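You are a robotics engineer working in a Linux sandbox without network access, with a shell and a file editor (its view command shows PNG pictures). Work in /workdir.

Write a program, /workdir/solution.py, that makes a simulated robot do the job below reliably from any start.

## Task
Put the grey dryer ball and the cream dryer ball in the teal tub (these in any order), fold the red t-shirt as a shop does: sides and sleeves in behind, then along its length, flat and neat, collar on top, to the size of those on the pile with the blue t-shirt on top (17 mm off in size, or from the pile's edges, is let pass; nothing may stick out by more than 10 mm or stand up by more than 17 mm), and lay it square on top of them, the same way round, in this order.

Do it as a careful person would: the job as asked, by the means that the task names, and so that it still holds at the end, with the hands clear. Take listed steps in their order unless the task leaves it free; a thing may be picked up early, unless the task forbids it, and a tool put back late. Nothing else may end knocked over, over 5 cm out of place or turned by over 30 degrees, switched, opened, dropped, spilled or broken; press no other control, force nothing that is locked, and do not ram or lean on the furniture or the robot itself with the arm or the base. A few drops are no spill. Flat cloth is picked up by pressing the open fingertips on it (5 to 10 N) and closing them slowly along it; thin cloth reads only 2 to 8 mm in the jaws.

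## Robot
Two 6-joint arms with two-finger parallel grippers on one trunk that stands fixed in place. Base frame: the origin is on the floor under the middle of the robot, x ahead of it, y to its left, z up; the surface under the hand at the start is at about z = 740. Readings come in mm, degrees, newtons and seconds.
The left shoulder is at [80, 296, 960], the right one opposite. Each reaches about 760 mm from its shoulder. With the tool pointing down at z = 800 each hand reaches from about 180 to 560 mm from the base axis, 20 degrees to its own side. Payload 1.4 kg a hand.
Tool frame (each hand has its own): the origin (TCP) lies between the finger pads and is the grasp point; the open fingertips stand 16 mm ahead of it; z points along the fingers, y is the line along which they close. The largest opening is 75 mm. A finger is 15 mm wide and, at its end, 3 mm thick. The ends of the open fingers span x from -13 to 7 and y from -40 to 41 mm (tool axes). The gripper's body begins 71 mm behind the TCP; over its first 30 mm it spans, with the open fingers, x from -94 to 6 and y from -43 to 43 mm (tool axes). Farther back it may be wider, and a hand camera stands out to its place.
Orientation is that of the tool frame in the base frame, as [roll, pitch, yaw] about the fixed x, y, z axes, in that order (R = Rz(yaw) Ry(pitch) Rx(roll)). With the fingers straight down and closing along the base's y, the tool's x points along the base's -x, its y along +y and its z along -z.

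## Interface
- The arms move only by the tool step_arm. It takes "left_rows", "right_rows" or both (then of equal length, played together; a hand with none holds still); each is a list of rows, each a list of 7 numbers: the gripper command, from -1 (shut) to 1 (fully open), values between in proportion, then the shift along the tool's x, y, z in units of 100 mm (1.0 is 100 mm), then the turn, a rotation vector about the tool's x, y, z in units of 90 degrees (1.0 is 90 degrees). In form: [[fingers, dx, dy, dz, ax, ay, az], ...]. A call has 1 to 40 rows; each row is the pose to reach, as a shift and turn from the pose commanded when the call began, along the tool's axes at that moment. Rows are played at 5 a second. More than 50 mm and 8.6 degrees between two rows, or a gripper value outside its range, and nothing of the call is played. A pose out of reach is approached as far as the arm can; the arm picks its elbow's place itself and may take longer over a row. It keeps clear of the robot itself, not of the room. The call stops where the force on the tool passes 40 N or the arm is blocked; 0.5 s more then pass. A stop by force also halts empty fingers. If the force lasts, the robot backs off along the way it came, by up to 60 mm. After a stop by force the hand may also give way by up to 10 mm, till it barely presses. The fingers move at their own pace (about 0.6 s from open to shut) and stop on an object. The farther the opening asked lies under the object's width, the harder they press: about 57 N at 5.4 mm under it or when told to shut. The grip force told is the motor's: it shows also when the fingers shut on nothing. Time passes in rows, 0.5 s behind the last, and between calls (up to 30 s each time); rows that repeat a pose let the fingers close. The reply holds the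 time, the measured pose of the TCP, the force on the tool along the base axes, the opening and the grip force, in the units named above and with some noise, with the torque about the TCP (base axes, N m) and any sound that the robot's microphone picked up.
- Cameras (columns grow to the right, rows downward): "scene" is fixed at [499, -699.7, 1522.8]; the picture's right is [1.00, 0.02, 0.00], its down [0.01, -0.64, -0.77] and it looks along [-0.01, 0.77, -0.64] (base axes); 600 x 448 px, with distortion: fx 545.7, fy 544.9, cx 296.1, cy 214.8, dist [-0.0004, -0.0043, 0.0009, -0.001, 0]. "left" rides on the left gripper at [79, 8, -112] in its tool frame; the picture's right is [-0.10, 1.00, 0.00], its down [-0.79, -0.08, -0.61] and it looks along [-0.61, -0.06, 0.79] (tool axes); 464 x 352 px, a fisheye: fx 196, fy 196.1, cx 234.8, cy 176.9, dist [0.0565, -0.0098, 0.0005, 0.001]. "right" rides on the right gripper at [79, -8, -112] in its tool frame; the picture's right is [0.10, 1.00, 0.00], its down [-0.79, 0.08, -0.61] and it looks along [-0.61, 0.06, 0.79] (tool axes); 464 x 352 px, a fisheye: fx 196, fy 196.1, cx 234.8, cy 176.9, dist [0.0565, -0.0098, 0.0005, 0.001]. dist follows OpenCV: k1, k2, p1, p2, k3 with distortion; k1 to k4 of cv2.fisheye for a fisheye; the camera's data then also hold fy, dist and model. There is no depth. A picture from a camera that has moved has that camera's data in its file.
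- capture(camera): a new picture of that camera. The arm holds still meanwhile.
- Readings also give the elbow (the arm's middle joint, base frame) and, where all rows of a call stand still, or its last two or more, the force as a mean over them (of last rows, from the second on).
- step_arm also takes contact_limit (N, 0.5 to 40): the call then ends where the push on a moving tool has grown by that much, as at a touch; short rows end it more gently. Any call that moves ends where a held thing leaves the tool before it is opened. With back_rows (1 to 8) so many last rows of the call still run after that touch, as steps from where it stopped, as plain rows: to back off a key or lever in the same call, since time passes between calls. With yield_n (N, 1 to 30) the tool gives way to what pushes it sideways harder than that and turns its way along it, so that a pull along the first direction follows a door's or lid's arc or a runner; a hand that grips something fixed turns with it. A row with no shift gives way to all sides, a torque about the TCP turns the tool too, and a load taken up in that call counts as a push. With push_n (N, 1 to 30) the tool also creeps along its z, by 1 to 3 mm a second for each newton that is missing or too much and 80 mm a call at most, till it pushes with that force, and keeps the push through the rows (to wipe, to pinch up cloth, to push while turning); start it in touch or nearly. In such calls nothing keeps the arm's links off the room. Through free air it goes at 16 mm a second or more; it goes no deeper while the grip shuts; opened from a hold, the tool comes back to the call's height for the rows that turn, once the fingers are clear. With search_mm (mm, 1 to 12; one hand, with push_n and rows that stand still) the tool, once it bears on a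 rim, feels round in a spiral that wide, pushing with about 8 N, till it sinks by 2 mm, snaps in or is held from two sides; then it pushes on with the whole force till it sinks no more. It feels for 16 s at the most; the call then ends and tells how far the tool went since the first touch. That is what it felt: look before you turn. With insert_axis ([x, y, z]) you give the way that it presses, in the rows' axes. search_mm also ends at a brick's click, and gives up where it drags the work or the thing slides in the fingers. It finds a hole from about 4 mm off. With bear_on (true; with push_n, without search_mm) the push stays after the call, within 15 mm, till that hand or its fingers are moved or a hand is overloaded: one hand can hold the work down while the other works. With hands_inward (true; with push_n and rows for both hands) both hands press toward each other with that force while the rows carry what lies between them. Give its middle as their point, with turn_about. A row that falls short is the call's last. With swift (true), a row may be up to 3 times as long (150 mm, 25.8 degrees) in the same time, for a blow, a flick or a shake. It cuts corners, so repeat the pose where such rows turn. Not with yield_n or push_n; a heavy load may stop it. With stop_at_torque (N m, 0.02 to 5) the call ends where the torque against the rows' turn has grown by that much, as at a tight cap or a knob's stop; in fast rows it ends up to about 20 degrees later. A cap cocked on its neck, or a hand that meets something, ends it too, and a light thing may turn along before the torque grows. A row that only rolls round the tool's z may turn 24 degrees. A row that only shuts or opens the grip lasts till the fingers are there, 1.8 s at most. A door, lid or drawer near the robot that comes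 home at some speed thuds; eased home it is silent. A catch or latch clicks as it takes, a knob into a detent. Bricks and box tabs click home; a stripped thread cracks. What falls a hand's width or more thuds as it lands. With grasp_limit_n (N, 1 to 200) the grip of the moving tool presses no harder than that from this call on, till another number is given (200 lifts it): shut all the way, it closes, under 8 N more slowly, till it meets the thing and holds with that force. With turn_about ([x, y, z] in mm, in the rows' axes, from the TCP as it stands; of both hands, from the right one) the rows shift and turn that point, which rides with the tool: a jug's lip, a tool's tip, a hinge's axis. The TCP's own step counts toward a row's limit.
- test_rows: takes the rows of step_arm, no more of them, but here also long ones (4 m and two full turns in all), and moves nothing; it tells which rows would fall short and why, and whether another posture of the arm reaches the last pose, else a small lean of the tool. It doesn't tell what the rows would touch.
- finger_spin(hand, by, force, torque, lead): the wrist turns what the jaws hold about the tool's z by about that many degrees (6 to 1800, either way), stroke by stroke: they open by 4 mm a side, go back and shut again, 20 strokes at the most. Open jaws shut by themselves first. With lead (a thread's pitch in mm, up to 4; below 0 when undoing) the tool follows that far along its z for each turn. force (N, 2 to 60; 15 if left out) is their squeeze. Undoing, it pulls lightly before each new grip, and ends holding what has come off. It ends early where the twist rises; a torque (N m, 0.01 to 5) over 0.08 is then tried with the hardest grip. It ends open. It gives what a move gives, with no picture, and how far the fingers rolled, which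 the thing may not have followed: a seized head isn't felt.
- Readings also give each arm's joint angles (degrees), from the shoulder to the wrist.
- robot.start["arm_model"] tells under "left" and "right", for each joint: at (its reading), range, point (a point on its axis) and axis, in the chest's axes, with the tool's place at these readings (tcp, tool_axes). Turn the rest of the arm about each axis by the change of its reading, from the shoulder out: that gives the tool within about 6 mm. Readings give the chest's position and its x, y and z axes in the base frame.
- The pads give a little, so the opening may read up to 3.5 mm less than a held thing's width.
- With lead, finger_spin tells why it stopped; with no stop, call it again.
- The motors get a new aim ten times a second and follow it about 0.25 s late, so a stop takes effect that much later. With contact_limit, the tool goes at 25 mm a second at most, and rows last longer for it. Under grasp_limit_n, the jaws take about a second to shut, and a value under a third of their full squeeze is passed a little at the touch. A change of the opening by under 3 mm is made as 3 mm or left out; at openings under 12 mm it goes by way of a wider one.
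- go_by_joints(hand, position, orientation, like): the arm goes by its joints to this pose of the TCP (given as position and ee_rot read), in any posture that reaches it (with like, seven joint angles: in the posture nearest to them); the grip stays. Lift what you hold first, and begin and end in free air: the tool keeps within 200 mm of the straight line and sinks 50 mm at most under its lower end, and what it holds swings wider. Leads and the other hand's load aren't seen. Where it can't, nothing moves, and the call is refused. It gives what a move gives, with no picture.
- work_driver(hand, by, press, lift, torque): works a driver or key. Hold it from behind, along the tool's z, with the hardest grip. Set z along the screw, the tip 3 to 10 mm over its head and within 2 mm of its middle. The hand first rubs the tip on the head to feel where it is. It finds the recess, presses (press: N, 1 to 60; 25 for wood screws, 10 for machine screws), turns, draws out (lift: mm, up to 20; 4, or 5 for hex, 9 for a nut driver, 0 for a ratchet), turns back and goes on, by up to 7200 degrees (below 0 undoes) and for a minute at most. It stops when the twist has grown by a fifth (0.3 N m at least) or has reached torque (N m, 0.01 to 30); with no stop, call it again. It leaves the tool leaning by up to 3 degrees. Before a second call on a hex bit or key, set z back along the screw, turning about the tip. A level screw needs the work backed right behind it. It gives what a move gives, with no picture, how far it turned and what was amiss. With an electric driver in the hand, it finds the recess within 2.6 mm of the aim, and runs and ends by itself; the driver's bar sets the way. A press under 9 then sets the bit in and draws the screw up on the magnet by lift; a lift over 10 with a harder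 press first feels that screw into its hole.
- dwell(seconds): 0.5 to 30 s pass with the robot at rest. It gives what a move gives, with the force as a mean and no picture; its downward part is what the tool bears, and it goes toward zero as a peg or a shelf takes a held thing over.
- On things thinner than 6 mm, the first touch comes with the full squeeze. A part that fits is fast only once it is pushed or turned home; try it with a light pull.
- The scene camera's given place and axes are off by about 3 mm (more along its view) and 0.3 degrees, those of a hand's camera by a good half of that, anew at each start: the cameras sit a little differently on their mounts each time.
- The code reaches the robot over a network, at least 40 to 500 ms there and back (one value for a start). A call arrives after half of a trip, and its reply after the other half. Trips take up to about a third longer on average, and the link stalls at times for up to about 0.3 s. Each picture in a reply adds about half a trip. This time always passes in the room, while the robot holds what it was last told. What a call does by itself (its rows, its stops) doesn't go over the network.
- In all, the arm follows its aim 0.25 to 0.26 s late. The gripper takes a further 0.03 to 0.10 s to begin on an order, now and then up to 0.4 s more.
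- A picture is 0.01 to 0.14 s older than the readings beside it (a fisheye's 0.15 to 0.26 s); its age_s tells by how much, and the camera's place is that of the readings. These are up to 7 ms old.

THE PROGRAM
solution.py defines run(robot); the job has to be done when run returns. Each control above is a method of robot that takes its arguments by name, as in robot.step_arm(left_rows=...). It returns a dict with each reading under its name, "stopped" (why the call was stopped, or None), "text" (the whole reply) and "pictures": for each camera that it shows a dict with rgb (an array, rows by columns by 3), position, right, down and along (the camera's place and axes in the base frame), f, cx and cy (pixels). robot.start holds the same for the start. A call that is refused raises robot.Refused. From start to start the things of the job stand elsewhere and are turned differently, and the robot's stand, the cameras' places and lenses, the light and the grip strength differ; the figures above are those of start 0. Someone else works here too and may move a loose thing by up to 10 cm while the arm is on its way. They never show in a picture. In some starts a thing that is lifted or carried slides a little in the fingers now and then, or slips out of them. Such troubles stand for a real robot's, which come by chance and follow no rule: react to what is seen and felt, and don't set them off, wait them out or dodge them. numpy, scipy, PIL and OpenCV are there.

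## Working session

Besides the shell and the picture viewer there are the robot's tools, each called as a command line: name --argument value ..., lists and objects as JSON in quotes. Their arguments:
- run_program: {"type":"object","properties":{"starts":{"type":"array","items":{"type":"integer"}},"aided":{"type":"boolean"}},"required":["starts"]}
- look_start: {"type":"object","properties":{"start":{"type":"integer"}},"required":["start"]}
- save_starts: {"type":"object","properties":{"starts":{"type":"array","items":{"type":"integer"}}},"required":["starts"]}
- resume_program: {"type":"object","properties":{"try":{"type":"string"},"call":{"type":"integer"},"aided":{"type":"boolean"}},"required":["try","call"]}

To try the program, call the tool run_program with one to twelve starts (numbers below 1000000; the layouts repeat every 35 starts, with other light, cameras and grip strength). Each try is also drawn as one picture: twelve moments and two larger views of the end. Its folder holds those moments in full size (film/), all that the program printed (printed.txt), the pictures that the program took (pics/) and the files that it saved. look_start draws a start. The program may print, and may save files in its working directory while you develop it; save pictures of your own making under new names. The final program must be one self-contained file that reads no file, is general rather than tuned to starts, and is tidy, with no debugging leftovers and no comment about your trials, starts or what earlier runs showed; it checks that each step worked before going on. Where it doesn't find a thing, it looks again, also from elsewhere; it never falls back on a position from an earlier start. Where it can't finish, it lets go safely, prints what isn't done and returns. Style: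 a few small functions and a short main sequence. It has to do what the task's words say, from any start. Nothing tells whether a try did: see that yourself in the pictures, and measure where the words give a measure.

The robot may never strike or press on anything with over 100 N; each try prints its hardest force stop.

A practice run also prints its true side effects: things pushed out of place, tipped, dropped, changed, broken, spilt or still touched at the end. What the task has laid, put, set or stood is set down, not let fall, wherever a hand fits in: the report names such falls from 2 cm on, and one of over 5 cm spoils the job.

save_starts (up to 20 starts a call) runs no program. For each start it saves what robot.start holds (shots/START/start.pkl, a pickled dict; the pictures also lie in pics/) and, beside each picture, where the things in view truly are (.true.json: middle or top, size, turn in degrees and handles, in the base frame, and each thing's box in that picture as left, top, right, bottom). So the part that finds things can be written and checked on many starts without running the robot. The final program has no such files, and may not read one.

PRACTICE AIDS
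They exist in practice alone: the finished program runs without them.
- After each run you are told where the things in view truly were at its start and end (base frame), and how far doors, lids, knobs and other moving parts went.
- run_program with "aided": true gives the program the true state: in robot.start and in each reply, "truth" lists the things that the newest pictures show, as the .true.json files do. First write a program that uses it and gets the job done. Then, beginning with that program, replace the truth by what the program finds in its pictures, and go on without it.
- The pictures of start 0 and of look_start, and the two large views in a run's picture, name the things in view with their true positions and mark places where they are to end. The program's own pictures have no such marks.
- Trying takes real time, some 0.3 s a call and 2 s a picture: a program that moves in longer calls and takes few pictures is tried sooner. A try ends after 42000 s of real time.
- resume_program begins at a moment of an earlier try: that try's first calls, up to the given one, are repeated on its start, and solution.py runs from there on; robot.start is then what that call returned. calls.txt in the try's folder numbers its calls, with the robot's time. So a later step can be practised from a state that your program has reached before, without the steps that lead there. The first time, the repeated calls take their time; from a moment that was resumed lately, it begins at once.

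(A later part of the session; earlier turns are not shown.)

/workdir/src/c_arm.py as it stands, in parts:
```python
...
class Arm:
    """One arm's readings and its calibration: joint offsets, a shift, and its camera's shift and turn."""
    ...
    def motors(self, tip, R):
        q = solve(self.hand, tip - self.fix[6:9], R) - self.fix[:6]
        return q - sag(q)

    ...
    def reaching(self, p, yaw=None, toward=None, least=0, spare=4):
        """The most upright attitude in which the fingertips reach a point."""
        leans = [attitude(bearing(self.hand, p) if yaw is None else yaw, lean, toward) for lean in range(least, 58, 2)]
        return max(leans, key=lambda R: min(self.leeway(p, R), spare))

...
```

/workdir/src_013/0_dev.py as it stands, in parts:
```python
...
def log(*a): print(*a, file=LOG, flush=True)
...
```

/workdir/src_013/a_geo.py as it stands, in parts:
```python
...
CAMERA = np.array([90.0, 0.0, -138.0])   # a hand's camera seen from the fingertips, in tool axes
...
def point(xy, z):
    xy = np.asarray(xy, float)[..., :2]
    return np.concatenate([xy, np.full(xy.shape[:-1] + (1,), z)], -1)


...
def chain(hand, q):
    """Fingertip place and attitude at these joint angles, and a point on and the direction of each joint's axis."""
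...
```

View /workdir/v/a.png

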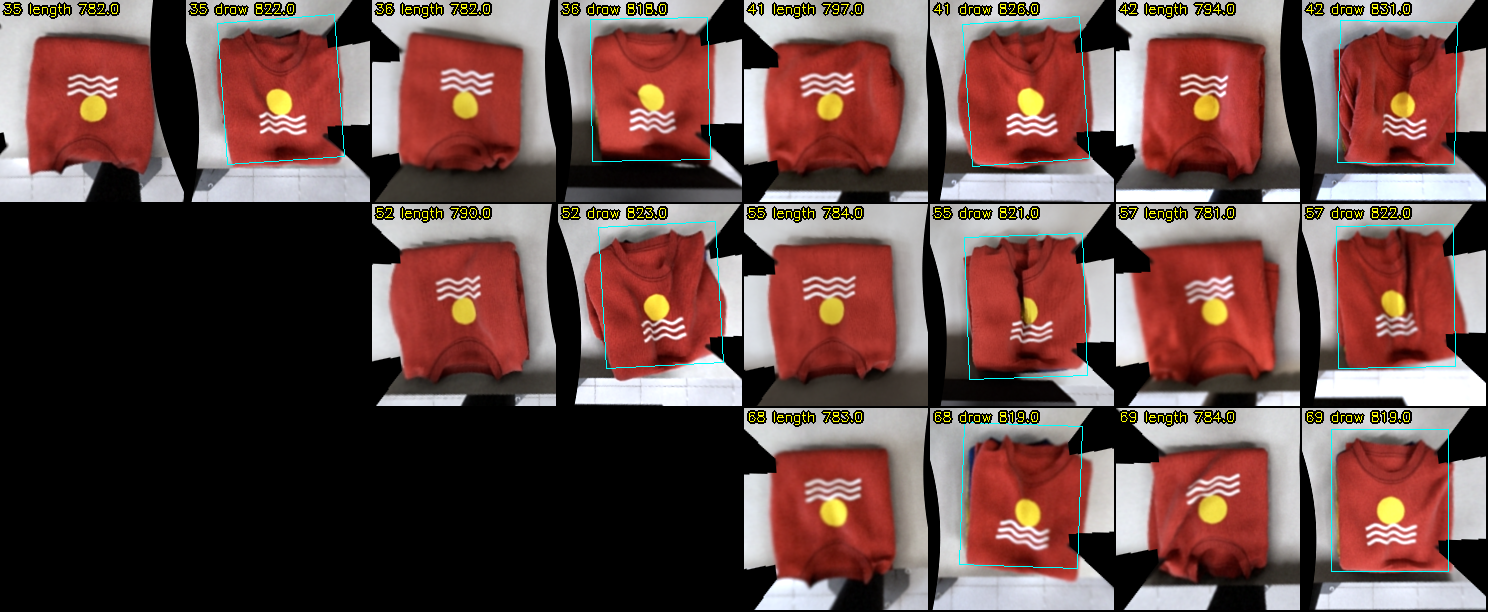

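```bash
cd /workdir; sed -n 270,290p runs/013_start77/log.txt | cut -c1-200; echo; sed -n 193,220p runs/013_start127/log.txt | cut -c1-200; echo; sed -n 198,210p runs/013_start132/log.txt | cut -c1-200;  echo; sed -n 206,218p runs/013_start119/log.txt | cut -c1-200; cat runs/013_start125/printed.txt
```

```text
  pic 55 right measure_packet behind
  packet [ 486.9 -287.4    1.2] [245.5 205.3] tips [  -4.8  256.9 -112.   107.9]
TRUTH behind {'centre': [598.0, -279.0, 752.0], 'corners': [[492.0, -358.0, 764.0], [736.0, -379.0, 747.0], [719.0, -169.0, 748.0], [504.0, -183.0, 756.0]], 'top_z': 785.0, 'own_corners': [[658.0, -20
  OFF [ 7. -3.] 1.2194820471654684
== draw [393.0|2817]
[394.5|2820] travel/play r at [ 500.9 -288.3  787.6] err [ 2.  -1.2  1.6] rot [-0.5 -0.4 -0.2] F [-0.6  0.   2. ] w 35.6
  pic 56 right pinch draw
  local right [-8.9  0.5  0. ] 214 tilt [0. 0. 0.] True
  TEXT pinch/play ['stopped in row 4 (right hand): the force on the tool passed its limit at 40 N (the readings are from after the stop); the commanded pose is now the measured one']
[396.1|2845] pinch/play r at [ 490.3 -287.   745.7] err [ 0.3 -0.4  4.7] rot [-0.3  0.   0. ] F [ 1.  -0.1  0.8] w 35.9
[397.7|2888] pinch/play r at [ 500.5 -286.9  745.4] err [-7.8 -0.2  4.4] rot [-0.1  1.6  0.1] F [-4.8 -1.   7.2] w 7.6
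  held {'right': array([30.3, -0.4])}
[401.3|2989] draw_onto/play r at [ 232.9 -282.5  805.1] err [-2.   2.4  1.1] rot [0.1 0.2 0. ] F [-2.3  2.7  1.3] w 3.5
[402.6|3024] draw_onto/play r at [ 237.2 -283.4  876.1] err [-0.5  1.5  2.2] rot [-0.1 -0.2 -0.1] F [-1.2  2.  -3. ] w 27.5
[404.4|3028] travel/play r at [ 328.7 -285.1  930.9] err [-0.3 -0.7  0.9] rot [-0.4  0.1 -0.1] F [-3.1 -0.5 -0.6] w 74.8
[405.2|3030] travel/play r at [ 331.1 -283.9  930.4] err [2.1 0.6 0.4] rot [-0.2 -0.4 -0.1] F [-0.2 -1.6  1.8] w 74.8
  pic 57 right measure_packet draw
  packet [ 217.7 -285.7    1.6] [227.  202.6] tips [  -7.1  233.7 -104.8  107. ]
TRUTH draw {'centre': [341.0, -277.0, 791.0], 'corners': [[232.0, -357.0, 798.0], [456.0, -396.0, 762.0], [456.0, -171.0, 758.0], [242.0, -184.0, 797.0]], 'top_z': 829.0, 'own_corners': [[400.0, -202.
  OFF [-1.2 -1.2] 1.5920389181219972
== end [405.2|3031]

[282.9|1590] travel/play l at [398.5  11.2 929.7] err [0.2 0.8 1.4] rot [-0.3  0.2  0.3] F [-3.8  4.6 -1.4] w 75.0
  pic 45 left find_shirt turn
  cloth [312.4 151.7 -55.3] 918
TRUTH turn {'centre': [443.0, -39.0, 747.0], 'corners': [[484.0, -248.0, 747.0], [620.0, -159.0, 745.0], [382.0, 196.0, 753.0], [240.0, 98.0, 753.0]], 'top_z': 764.0, 'own_corners': [[297.0, 127.0, 75
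[286.4|1600] travel/play l at [389.4 114.8 793.2] err [-1.9 -1.   0.2] rot [-0.3  0.  -0.3] F [-2.7  2.3  1.6] w 75.0
[291.2|1611] travel/play r at [ 474.9 -142.   792.9] err [ 0.4 -0.2 -0.1] rot [-0.1 -0.1 -0.1] F [-3.8 -1.1  1.2] w 74.8
  TEXT slide/play ["right hand out of reach, approached as far as the arm can: row 17 (row 17: the arm would meet the robot's body; short by 5.0 mm and 2.0 degrees)"]
[295.2|1734] slide/play l at [506.6  99.2 744.4] err [-15.1  12.8 -48.6] rot [ 0.1 -0.1  8. ] F [-6.8  3.   7.6] w 75.0
[295.2|1734] slide/play r at [ 361.9 -121.4  748.2] err [ 24.4  -9.5 -44.8] rot [ 1.  -1.2  9.2] F [ 2.9 -2.   8.6] w 74.6
[299.0|1870] travel/play r at [ 269.7 -459.4  970.9] err [-0.3 -9.4 10.9] rot [-4.8 10.1  3.2] F [ 1.5 -0.4 -0.1] w 74.8
[300.0|1925] travel/play r at [ 271.5 -449.7  960.1] err [1.5 0.3 0.1] rot [-0.4 -0.1  0.3] F [ 3.9 -2.5  1.3] w 74.8
[303.4|1985] travel/play l at [507.8  92.1 763.3] err [-13.9   5.6 -29.7] rot [ 1.2  3.9 -0.5] F [0.9 1.2 1.3] w 75.0
[304.1|1987] travel/play l at [519.5  88.7 784.6] err [-2.2  2.3 -8.4] rot [0.5 0.8 0.1] F [-1.1  1.4 -2.1] w 75.0
[311.5|2005] travel/play r at [ 341.3 -112.1  793.8] err [ 3.8 -0.2  0.8] rot [-0.1 -0.7 -0. ] F [ 0.6 -0.7  2.6] w 74.8
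[316.7|2175] slide/play l at [548.7 -27.5 779.9] err [ -2.3   4.5 -13.1] rot [ 1.1  1.1 -0. ] F [ 1.  -0.8 -1.9] w 75.0
[316.7|2175] slide/play r at [290.6  31.7 792.9] err [ 2.6 -0.3 -0.1] rot [-0.4 -0.3 -0.1] F [-0.9 -1.8 -3.5] w 74.8
  TEXT travel/play ['right hand out of reach, approached as far as the arm can: row 2 (row 2: the arm would meet the other arm; short by 13.0 mm and 0.0 degrees)']
[317.7|2183] travel/play r at [290.8  31.6 822.2] err [  20.8  481.6 -137.8] rot [  9.2 -27.2  88. ] F [ 0.5 -0.5 -2. ] w 74.8
  TEXT travel/play ['right hand out of reach, approached as far as the arm can: row 1 (row 1: the arm would meet the other arm; short by 13.0 mm and 0.0 degrees)']
[318.4|2185] travel/play r at [290.8  31.6 822.2] err [  20.8  481.6 -137.8] rot [  9.2 -27.2  88. ] F [-0.2  0.1 -1.6] w 74.8
  TEXT travel/play ['right hand out of reach, approached as far as the arm can: row 1 (row 1: the arm would meet the other arm; short by 12.0 mm and 0.0 degrees)']
[319.2|2186] travel/play r at [290.8  31.7 822.3] err [  20.8  481.7 -137.7] rot [  9.2 -27.2  88. ] F [ 0.4  0.1 -2.5] w 74.8
[321.8|2191] travel/play l at [398.   -0.6 925.1] err [ 1.1 -1.9 -3.4] rot [ 0.  -0.1 -0.1] F [ 5.4 -4.6  1.8] w 75.0
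  pic 46 left find_shirt turn
  cloth [ 623.8   51.5 -166.6] 936
TRUTH turn {'centre': [400.0, 3.0, 746.0], 'corners': [[226.0, -120.0, 745.0], [641.0, -25.0, 742.0], [600.0, 140.0, 753.0], [190.0, 40.0, 745.0]], 'top_z': 763.0, 'own_corners': [[608.0, 78.0, 756.0]
[325.8|2200] travel/play l at [270.1 449.2 961.6] err [ 0.1 -0.8  1.6] rot [ 0.7  0.2 -0.3] F [2.  1.  1.3] w 75.0
[328.9|2206] travel/play r at [561.1 -15.3 794.6] err [-0.9  0.5  1.6] rot [ 0.5 -0.2 -0.1] F [-0.9 -0.2  1.9] w 74.8

[361.4|1969] slide/play l at [519.6  91.  789.9] err [-1.3  2.4 -3.1] rot [0.7 0.2 0.3] F [-0.3  0.8 -3.2] w 74.6
[361.4|1969] slide/play r at [ 338.2 -111.8  792.9] err [ 1.  -1.6 -0.1] rot [-0.2 -0.1 -0.4] F [ 0.7 -0.9 -2.8] w 74.9
[365.7|1980] travel/play r at [ 268.7 -450.4  960.5] err [-1.3 -0.4  0.5] rot [-0.1  0.3  0.3] F [ 4.6 -1.1 -0.1] w 74.9
[369.6|1989] travel/play l at [521.4  87.4 795.8] err [ 0.5 -1.2  2.8] rot [-0.4 -0.3 -0.2] F [-0.3  0.3  1. ] w 74.6
[377.4|2009] travel/play r at [ 339.1 -112.   792.4] err [ 2.  -1.8 -0.6] rot [-0.2 -0.3  0. ] F [ 0.2 -0.8  1.5] w 74.9
[383.0|2164] slide/play l at [548.7 -28.6 782.5] err [ -2.3   3.4 -10.5] rot [0.6 0.9 0.1] F [ 6.8 -3.5 -2. ] w 74.6
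[383.0|2164] slide/play r at [288.4  29.7 791.9] err [ 0.4 -2.3 -1.1] rot [-0.3  0.2 -0.2] F [ 2.8  1.8 -0.8] w 74.9
  TEXT travel/play ['right hand out of reach, approached as far as the arm can: row 2 (row 2: the arm would meet the other arm; short by 8.0 mm and 0.0 degrees)']
[384.4|2167] travel/play r at [288.   30.8 826.1] err [  18.   480.8 -133.9] rot [  9.7 -26.8  87.7] F [ 1.5 -0.8 -1.7] w 74.9
[388.6|2175] travel/play r at [ 267.4 -448.   957.1] err [-2.6  2.  -2.9] rot [0.7 0.2 0.1] F [ 0.2  0.  -2.3] w 74.9
[389.9|2177] travel/play r at [ 270.6 -450.2  961.2] err [ 0.6 -0.2  1.2] rot [-0.1 -0.3 -0. ] F [ 0.9 -1.1  0.3] w 74.9
[392.8|2184] travel/play l at [397.4  -0.2 927.4] err [ 0.1 -1.3 -1.1] rot [-0.4  0.1  0. ] F [ 4.6 -4.4  2.2] w 74.6
  pic 46 left find_shirt turn

[360.3|2154] travel/play r at [ 268.5 -447.9  960.4] err [-1.5  2.1  0.4] rot [ 0.2 -0.1  0. ] F [-0.7  0.6 -2.1] w 74.9
[363.3|2159] travel/play l at [391.3  12.8 926.9] err [-1.   0.3 -2.1] rot [0.3 0.8 0.2] F [-1.4  1.6 -0.2] w 74.9
  pic 46 left find_shirt turn
  cloth [ 669.2  -10.  -173.2] 796
TRUTH turn {'centre': [439.0, -32.0, 746.0], 'corners': [[256.0, -134.0, 746.0], [673.0, -88.0, 752.0], [644.0, 89.0, 751.0], [244.0, 38.0, 745.0]], 'top_z': 764.0, 'own_corners': [[648.0, 28.0, 750.0
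[367.9|2169] travel/play l at [269.5 450.6 959.3] err [-0.5  0.6 -0.7] rot [ 0.1  0.  -0. ] F [2.7 2.3 1.8] w 74.9
[371.7|2177] travel/play r at [593.7 -67.8 795.2] err [ 0.1 -0.6  2.2] rot [ 0.1 -0.5 -0.2] F [-0.8 -0.1  1.9] w 74.9
  TEXT travel/play ['left hand out of reach, approached as far as the arm can: row 17 (row 17: the arm would meet the other arm; short by 6.0 mm and 1.0 degrees)']
[376.0|2186] travel/play l at [342.2 -75.2 842.5] err [21.7 24.4 49.5] rot [1.  0.4 4.3] F [-1.5  2.3  2. ] w 74.9
[377.2|2188] travel/play l at [ 322.7 -101.2  795.6] err [ 2.2 -1.5  2.6] rot [-0.5 -0.2 -0.3] F [-0.4  1.9  2.1] w 74.9
[378.2|2190] travel/play l at [ 320.2 -100.4  792.6] err [-0.3 -0.8 -0.4] rot [-0.2  0.1 -0.2] F [0.4 0.2 1.6] w 74.9
[380.6|2233] slide/play r at [578.7 -75.8 785. ] err [-3.8 -1.4 -8. ] rot [ 0.1  1.1 -0.2] F [-0.6 -0.7 -2.3] w 74.9
[380.6|2233] slide/play l at [305.2 -71.8 787.4] err [-2.3  2.7 -5.6] rot [ 0.4  0.4 -0.2] F [ 0.1 -0.7 -3.6] w 74.9
```

View /workdir/runs/013_start125/film.png

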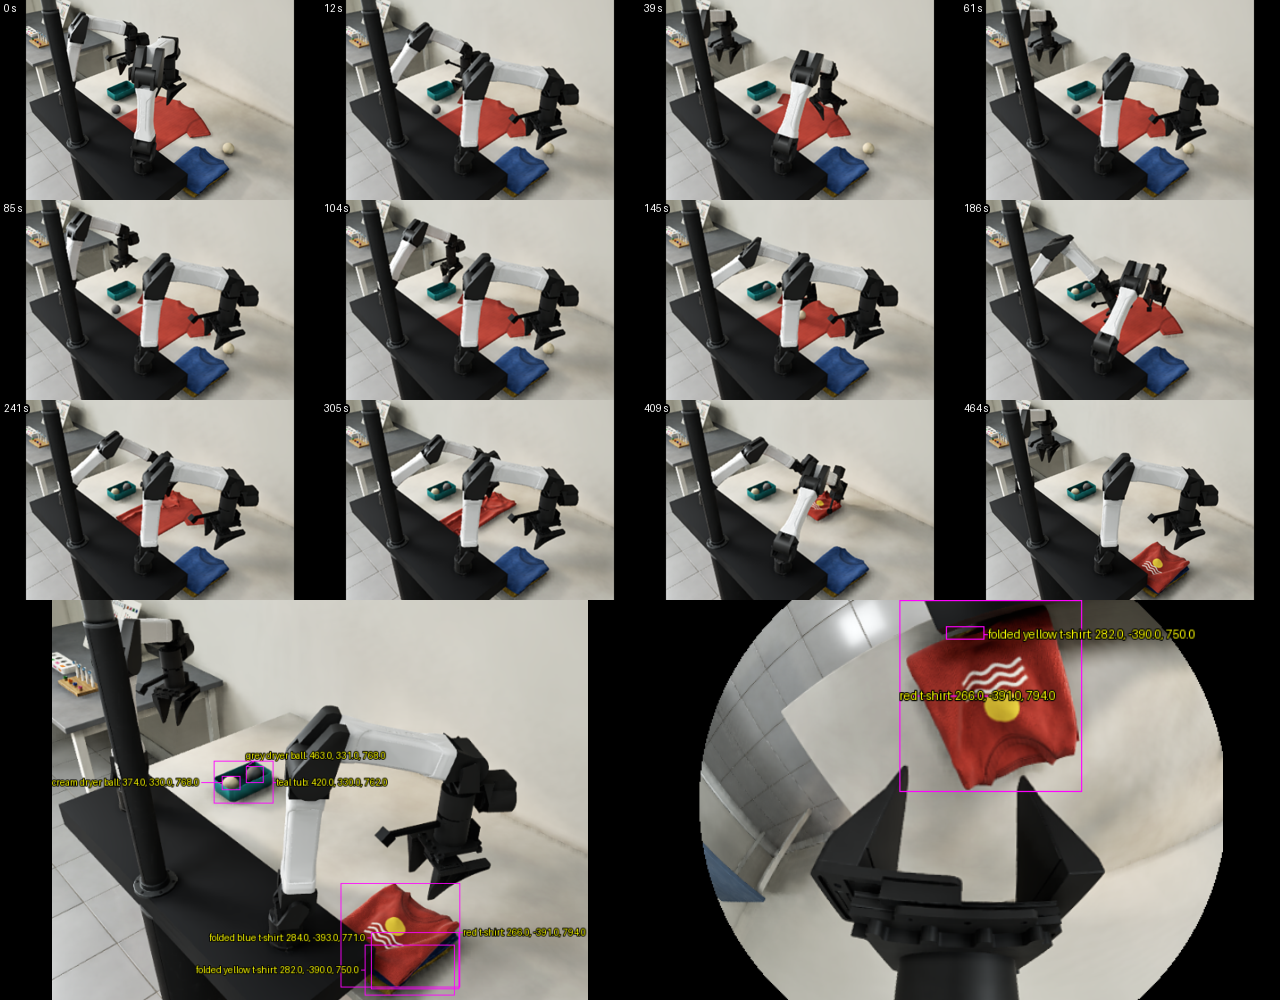

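```bash
cd /workdir; cat dev/fake.py | head -60; grep -h "^FIX" runs/013_start127/log.txt; sed -n 176,193p runs/013_start127/log.txt | cut -c1-200; cat > tmp/a3.py <<'E'
import sys, re, numpy as np
sys.path.insert(0,'/workdir/dev')
from vw import G
globals().update(G)
np.set_printoptions(precision=0, suppress=True, linewidth=200)
FIX = eval([l for l in open('/workdir/runs/013_start127/log.txt') if l.startswith('FIX')][0][4:])
arm = Arm.__new__(Arm); arm.hand='right'; arm.fix=np.array(FIX['right'])
for p,yaw in (((475,-142),55),((400,-135),20),((362,-121),5),((338,-112),-5)):
    R = arm.reaching(point(p,768), yaw, least=26)
    q = arm.motors(point(p,735),R); tip,R2,P,_ = chain('right',q)
    print(p, np.degrees(np.arccos(-R[2,2])), q, tip+R2@CAMERA, P[2:5])
E
python tmp/a3.py
```

```text
"""Kinematic stand-in for the robot, to catch coding errors and reach problems."""
import sys, os, pickle, numpy as np
sys.path.insert(0, '/workdir')
import tools
from scipy.spatial.transform import Rotation as Ro
class Refused(Exception): pass
class Fake:
    Refused = Refused
    def __init__(s, k):
        s.start = tools.load(k); s.start['truth'] = list(tools.truth(k).values()); s.t = 0
        s.p = {h: np.array(s.start[h + '_position'], float) for h in ('left', 'right')}
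        s.R = {h: Ro.from_euler('xyz', s.start[h + '_ee_rot'], degrees=True).as_matrix() for h in s.p}
        s.w = {h: 75 for h in s.p}; s.trace = []
    def reply(s):
        r = dict(clock=s.t, stopped=None, text='clock')
        for h in s.p:
            r.update({h + '_position': s.p[h].tolist(), h + '_ee_rot': Ro.from_matrix(s.R[h]).as_euler('xyz', degrees=True).tolist(), h + '_width': max(3, s.w[h]), h + '_wrist_force': [0, 0, 0], h + '_ft_torque': [0, 0, 0], h + '_grasp_force': 0})
        return r
    def step_arm(s, **k):
        p0, R0 = dict(s.p), dict(s.R)
        rows = {h: k[h + '_rows'] for h in s.p if h + '_rows' in k}
        n = {len(v) for v in rows.values()}; assert len(n) == 1; n = n.pop(); assert 1 <= n <= 40
        for i in range(n):
            for h, v in rows.items():
                p, R = p0[h] + R0[h] @ v[i][1:4] * 100, R0[h] @ Ro.from_rotvec(np.array(v[i][4:]) * 90, degrees=True).as_matrix()
                assert np.linalg.norm(p - s.p[h]) <= 50 and np.degrees(Ro.from_matrix(R.T @ s.R[h]).magnitude()) <= 8.6, 'row too long'
                s.p[h], s.R[h], s.w[h] = p, R, (v[i][0] + 1) * 37.5
            s.t += .2; s.trace.append((s.t, dict(s.p), dict(s.R)))
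        s.t += .7
        return s.reply()
    def test_rows(s, **k): return dict(text='every row is in reach')
    def capture(s, camera): return dict(pictures=s.start['pictures'], truth=s.start['truth'])
def check(G, f):
    worst = []
    for t, p, R in f.trace:
        S = {}
        for h in p:
            tip = p[h] + R[h] @ G['TIP']; q = G['solve'](h, tip, R[h]); _, _, P, _ = G['chain'](h, q)
            body = p[h] + R[h] @ [-44, 0, -90]; cam = p[h] + R[h] @ [79, 0, -112]
            S[h] = np.vstack([np.linspace(a, b, 12) for a, b in ((P[1], P[2]), (P[2], P[3]), (P[3], P[4]), (P[4], body), (body, tip), (body, cam))])
        D = np.linalg.norm(S['left'][:, None] - S['right'][None], axis=2); i, j = np.unravel_index(D.argmin(), D.shape)
        names = 'upper fore wrist hand finger cam'.split()
        if D.min() < 140: worst.append((round(t, 1), int(D.min()), names[i // 12], names[j // 12]))
    print('close:', worst[::3])
def main(k, patch=None):
    os.chdir('/workdir/tmp'); G = {}
    exec(open('/workdir/solution.py').read(), G)
    G['calibrate'] = lambda rig, frame: None
    if patch: patch(G)
    f = Fake(k); G['run'](f); check(G, f); print('time', f.t)
    print(''.join([l for l in open('log.txt') if 'OUT' in l][:25]))
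if __name__ == '__main__': main(int(sys.argv[1]))
FIX {'left': [0.218, 0.462, 0.815, 0.087, -1.351, -0.432, 5.614, 5.477, 4.808, 1.183, 0.231, -0.545, -0.177, -0.398, -0.015], 'right': [-0.569, 1.021, 0.536, 5.777, 1.489, -0.365, 27.165, -3.671, 2.264, 0.3, 0.768, -1.334, 0.047, -0.419, -0.08]}
TRUTH side 2 {'centre': [466.0, 53.0, 747.0], 'corners': [[660.0, -42.0, 746.0], [669.0, 121.0, 745.0], [241.0, 146.0, 753.0], [233.0, -23.0, 753.0]], 'top_z': 763.0, 'own_corners': [[244.0, 37.0, 755
== centre [244.5|1265]
[247.6|1272] travel/play r at [578.2   4.7 794.8] err [0.  1.6 1.8] rot [ 0.4 -0.2  0.2] F [0.1 0.5 1.7] w 74.8
[251.4|1281] travel/play l at [302.2  17.1 793.7] err [-1.3  0.8  0.7] rot [ 0.4 -0.1  0.2] F [0.3 0.4 4. ] w 75.0
[254.2|1353] slide/play r at [575.4 -76.2 785.1] err [-4.8  0.8 -7.9] rot [-0.2  1.   0.2] F [ 2.7  1.4 -3.4] w 74.8
[254.2|1353] slide/play l at [305.1 -76.3 790.9] err [-0.   0.6 -2.1] rot [-0.2  0.5  0.2] F [-0.4  1.1 -4. ] w 75.0
[258.6|1365] travel/play l at [270.6 450.1 958.9] err [ 0.6  0.1 -1.1] rot [-0.2 -0.   0.1] F [ 2.5  1.1 -0.4] w 75.0
[261.8|1372] travel/play r at [428.6 -45.4 928.1] err [-0.8  0.1 -1.9] rot [0.2 0.6 0. ] F [5.7 4.7 0.4] w 74.8
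  pic 44 right find_shirt centre
  cloth [237.2 -33.6   2.4] 1154
TRUTH centre {'centre': [468.0, -30.0, 747.0], 'corners': [[243.0, -127.0, 753.0], [668.0, -107.0, 746.0], [664.0, 57.0, 745.0], [235.0, 43.0, 753.0]], 'top_z': 763.0, 'own_corners': [[249.0, -64.0, 7
== turn [261.8|1373]
[264.3|1379] travel/play r at [577.5 -51.2 794.9] err [1.3 0.4 1.9] rot [-0.  -0.4  0.1] F [5.1 2.  1.8] w 74.8
[268.1|1389] travel/play l at [311.3   2.3 794.3] err [0.4 0.9 1.3] rot [ 0.  -0.2 -0.1] F [-1.4  0.   2.4] w 75.0
[273.5|1567] slide/play r at [ 471.8 -142.7  790.9] err [-2.8 -1.  -2.1] rot [-0.2  0.5 -0.1] F [ 2.8 -0.2 -1.7] w 74.8
[273.5|1567] slide/play l at [390.6 114.4 793. ] err [-0.7 -1.4 -0. ] rot [-0.7  0.5 -0. ] F [ 4.8 -3.4 -1.9] w 75.0
[276.9|1576] travel/play r at [ 271.1 -452.1  962.6] err [ 1.1 -2.1  2.6] rot [-0.6 -0.4  0.4] F [ 2.9 -1.   0.7] w 74.8
[282.9|1590] travel/play l at [398.5  11.2 929.7] err [0.2 0.8 1.4] rot [-0.3  0.2  0.3] F [-3.8  4.6 -1.4] w 75.0
(475, -142) 25.999999999999996 [ 20.  37. 111.   2.  13. -33.] [ 388. -244.  821.] [[ 230. -239. 1170.]
 [ 397. -179.  991.]
 [ 431. -167.  927.]]
(400, -135) 25.999999999999996 [ 30.  27. 132. -13.  -6.   9.] [ 260. -166.  816.] [[ 181. -230. 1195.]
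 [ 304. -159.  987.]
 [ 340. -138.  925.]]
(362, -121) 25.999999999999996 [ 38.  24. 136. -11. -15.  30.] [ 213. -113.  816.] [[ 162. -220. 1200.]
 [ 269. -135.  989.]
 [ 298. -112.  925.]]
(338, -112) 25.999999999999996 [ 44.  24. 137.  -6. -21.  46.] [187. -78. 817.] [[ 151. -213. 1202.]
 [ 251. -117.  991.]
 [ 274.  -95.  924.]]
```

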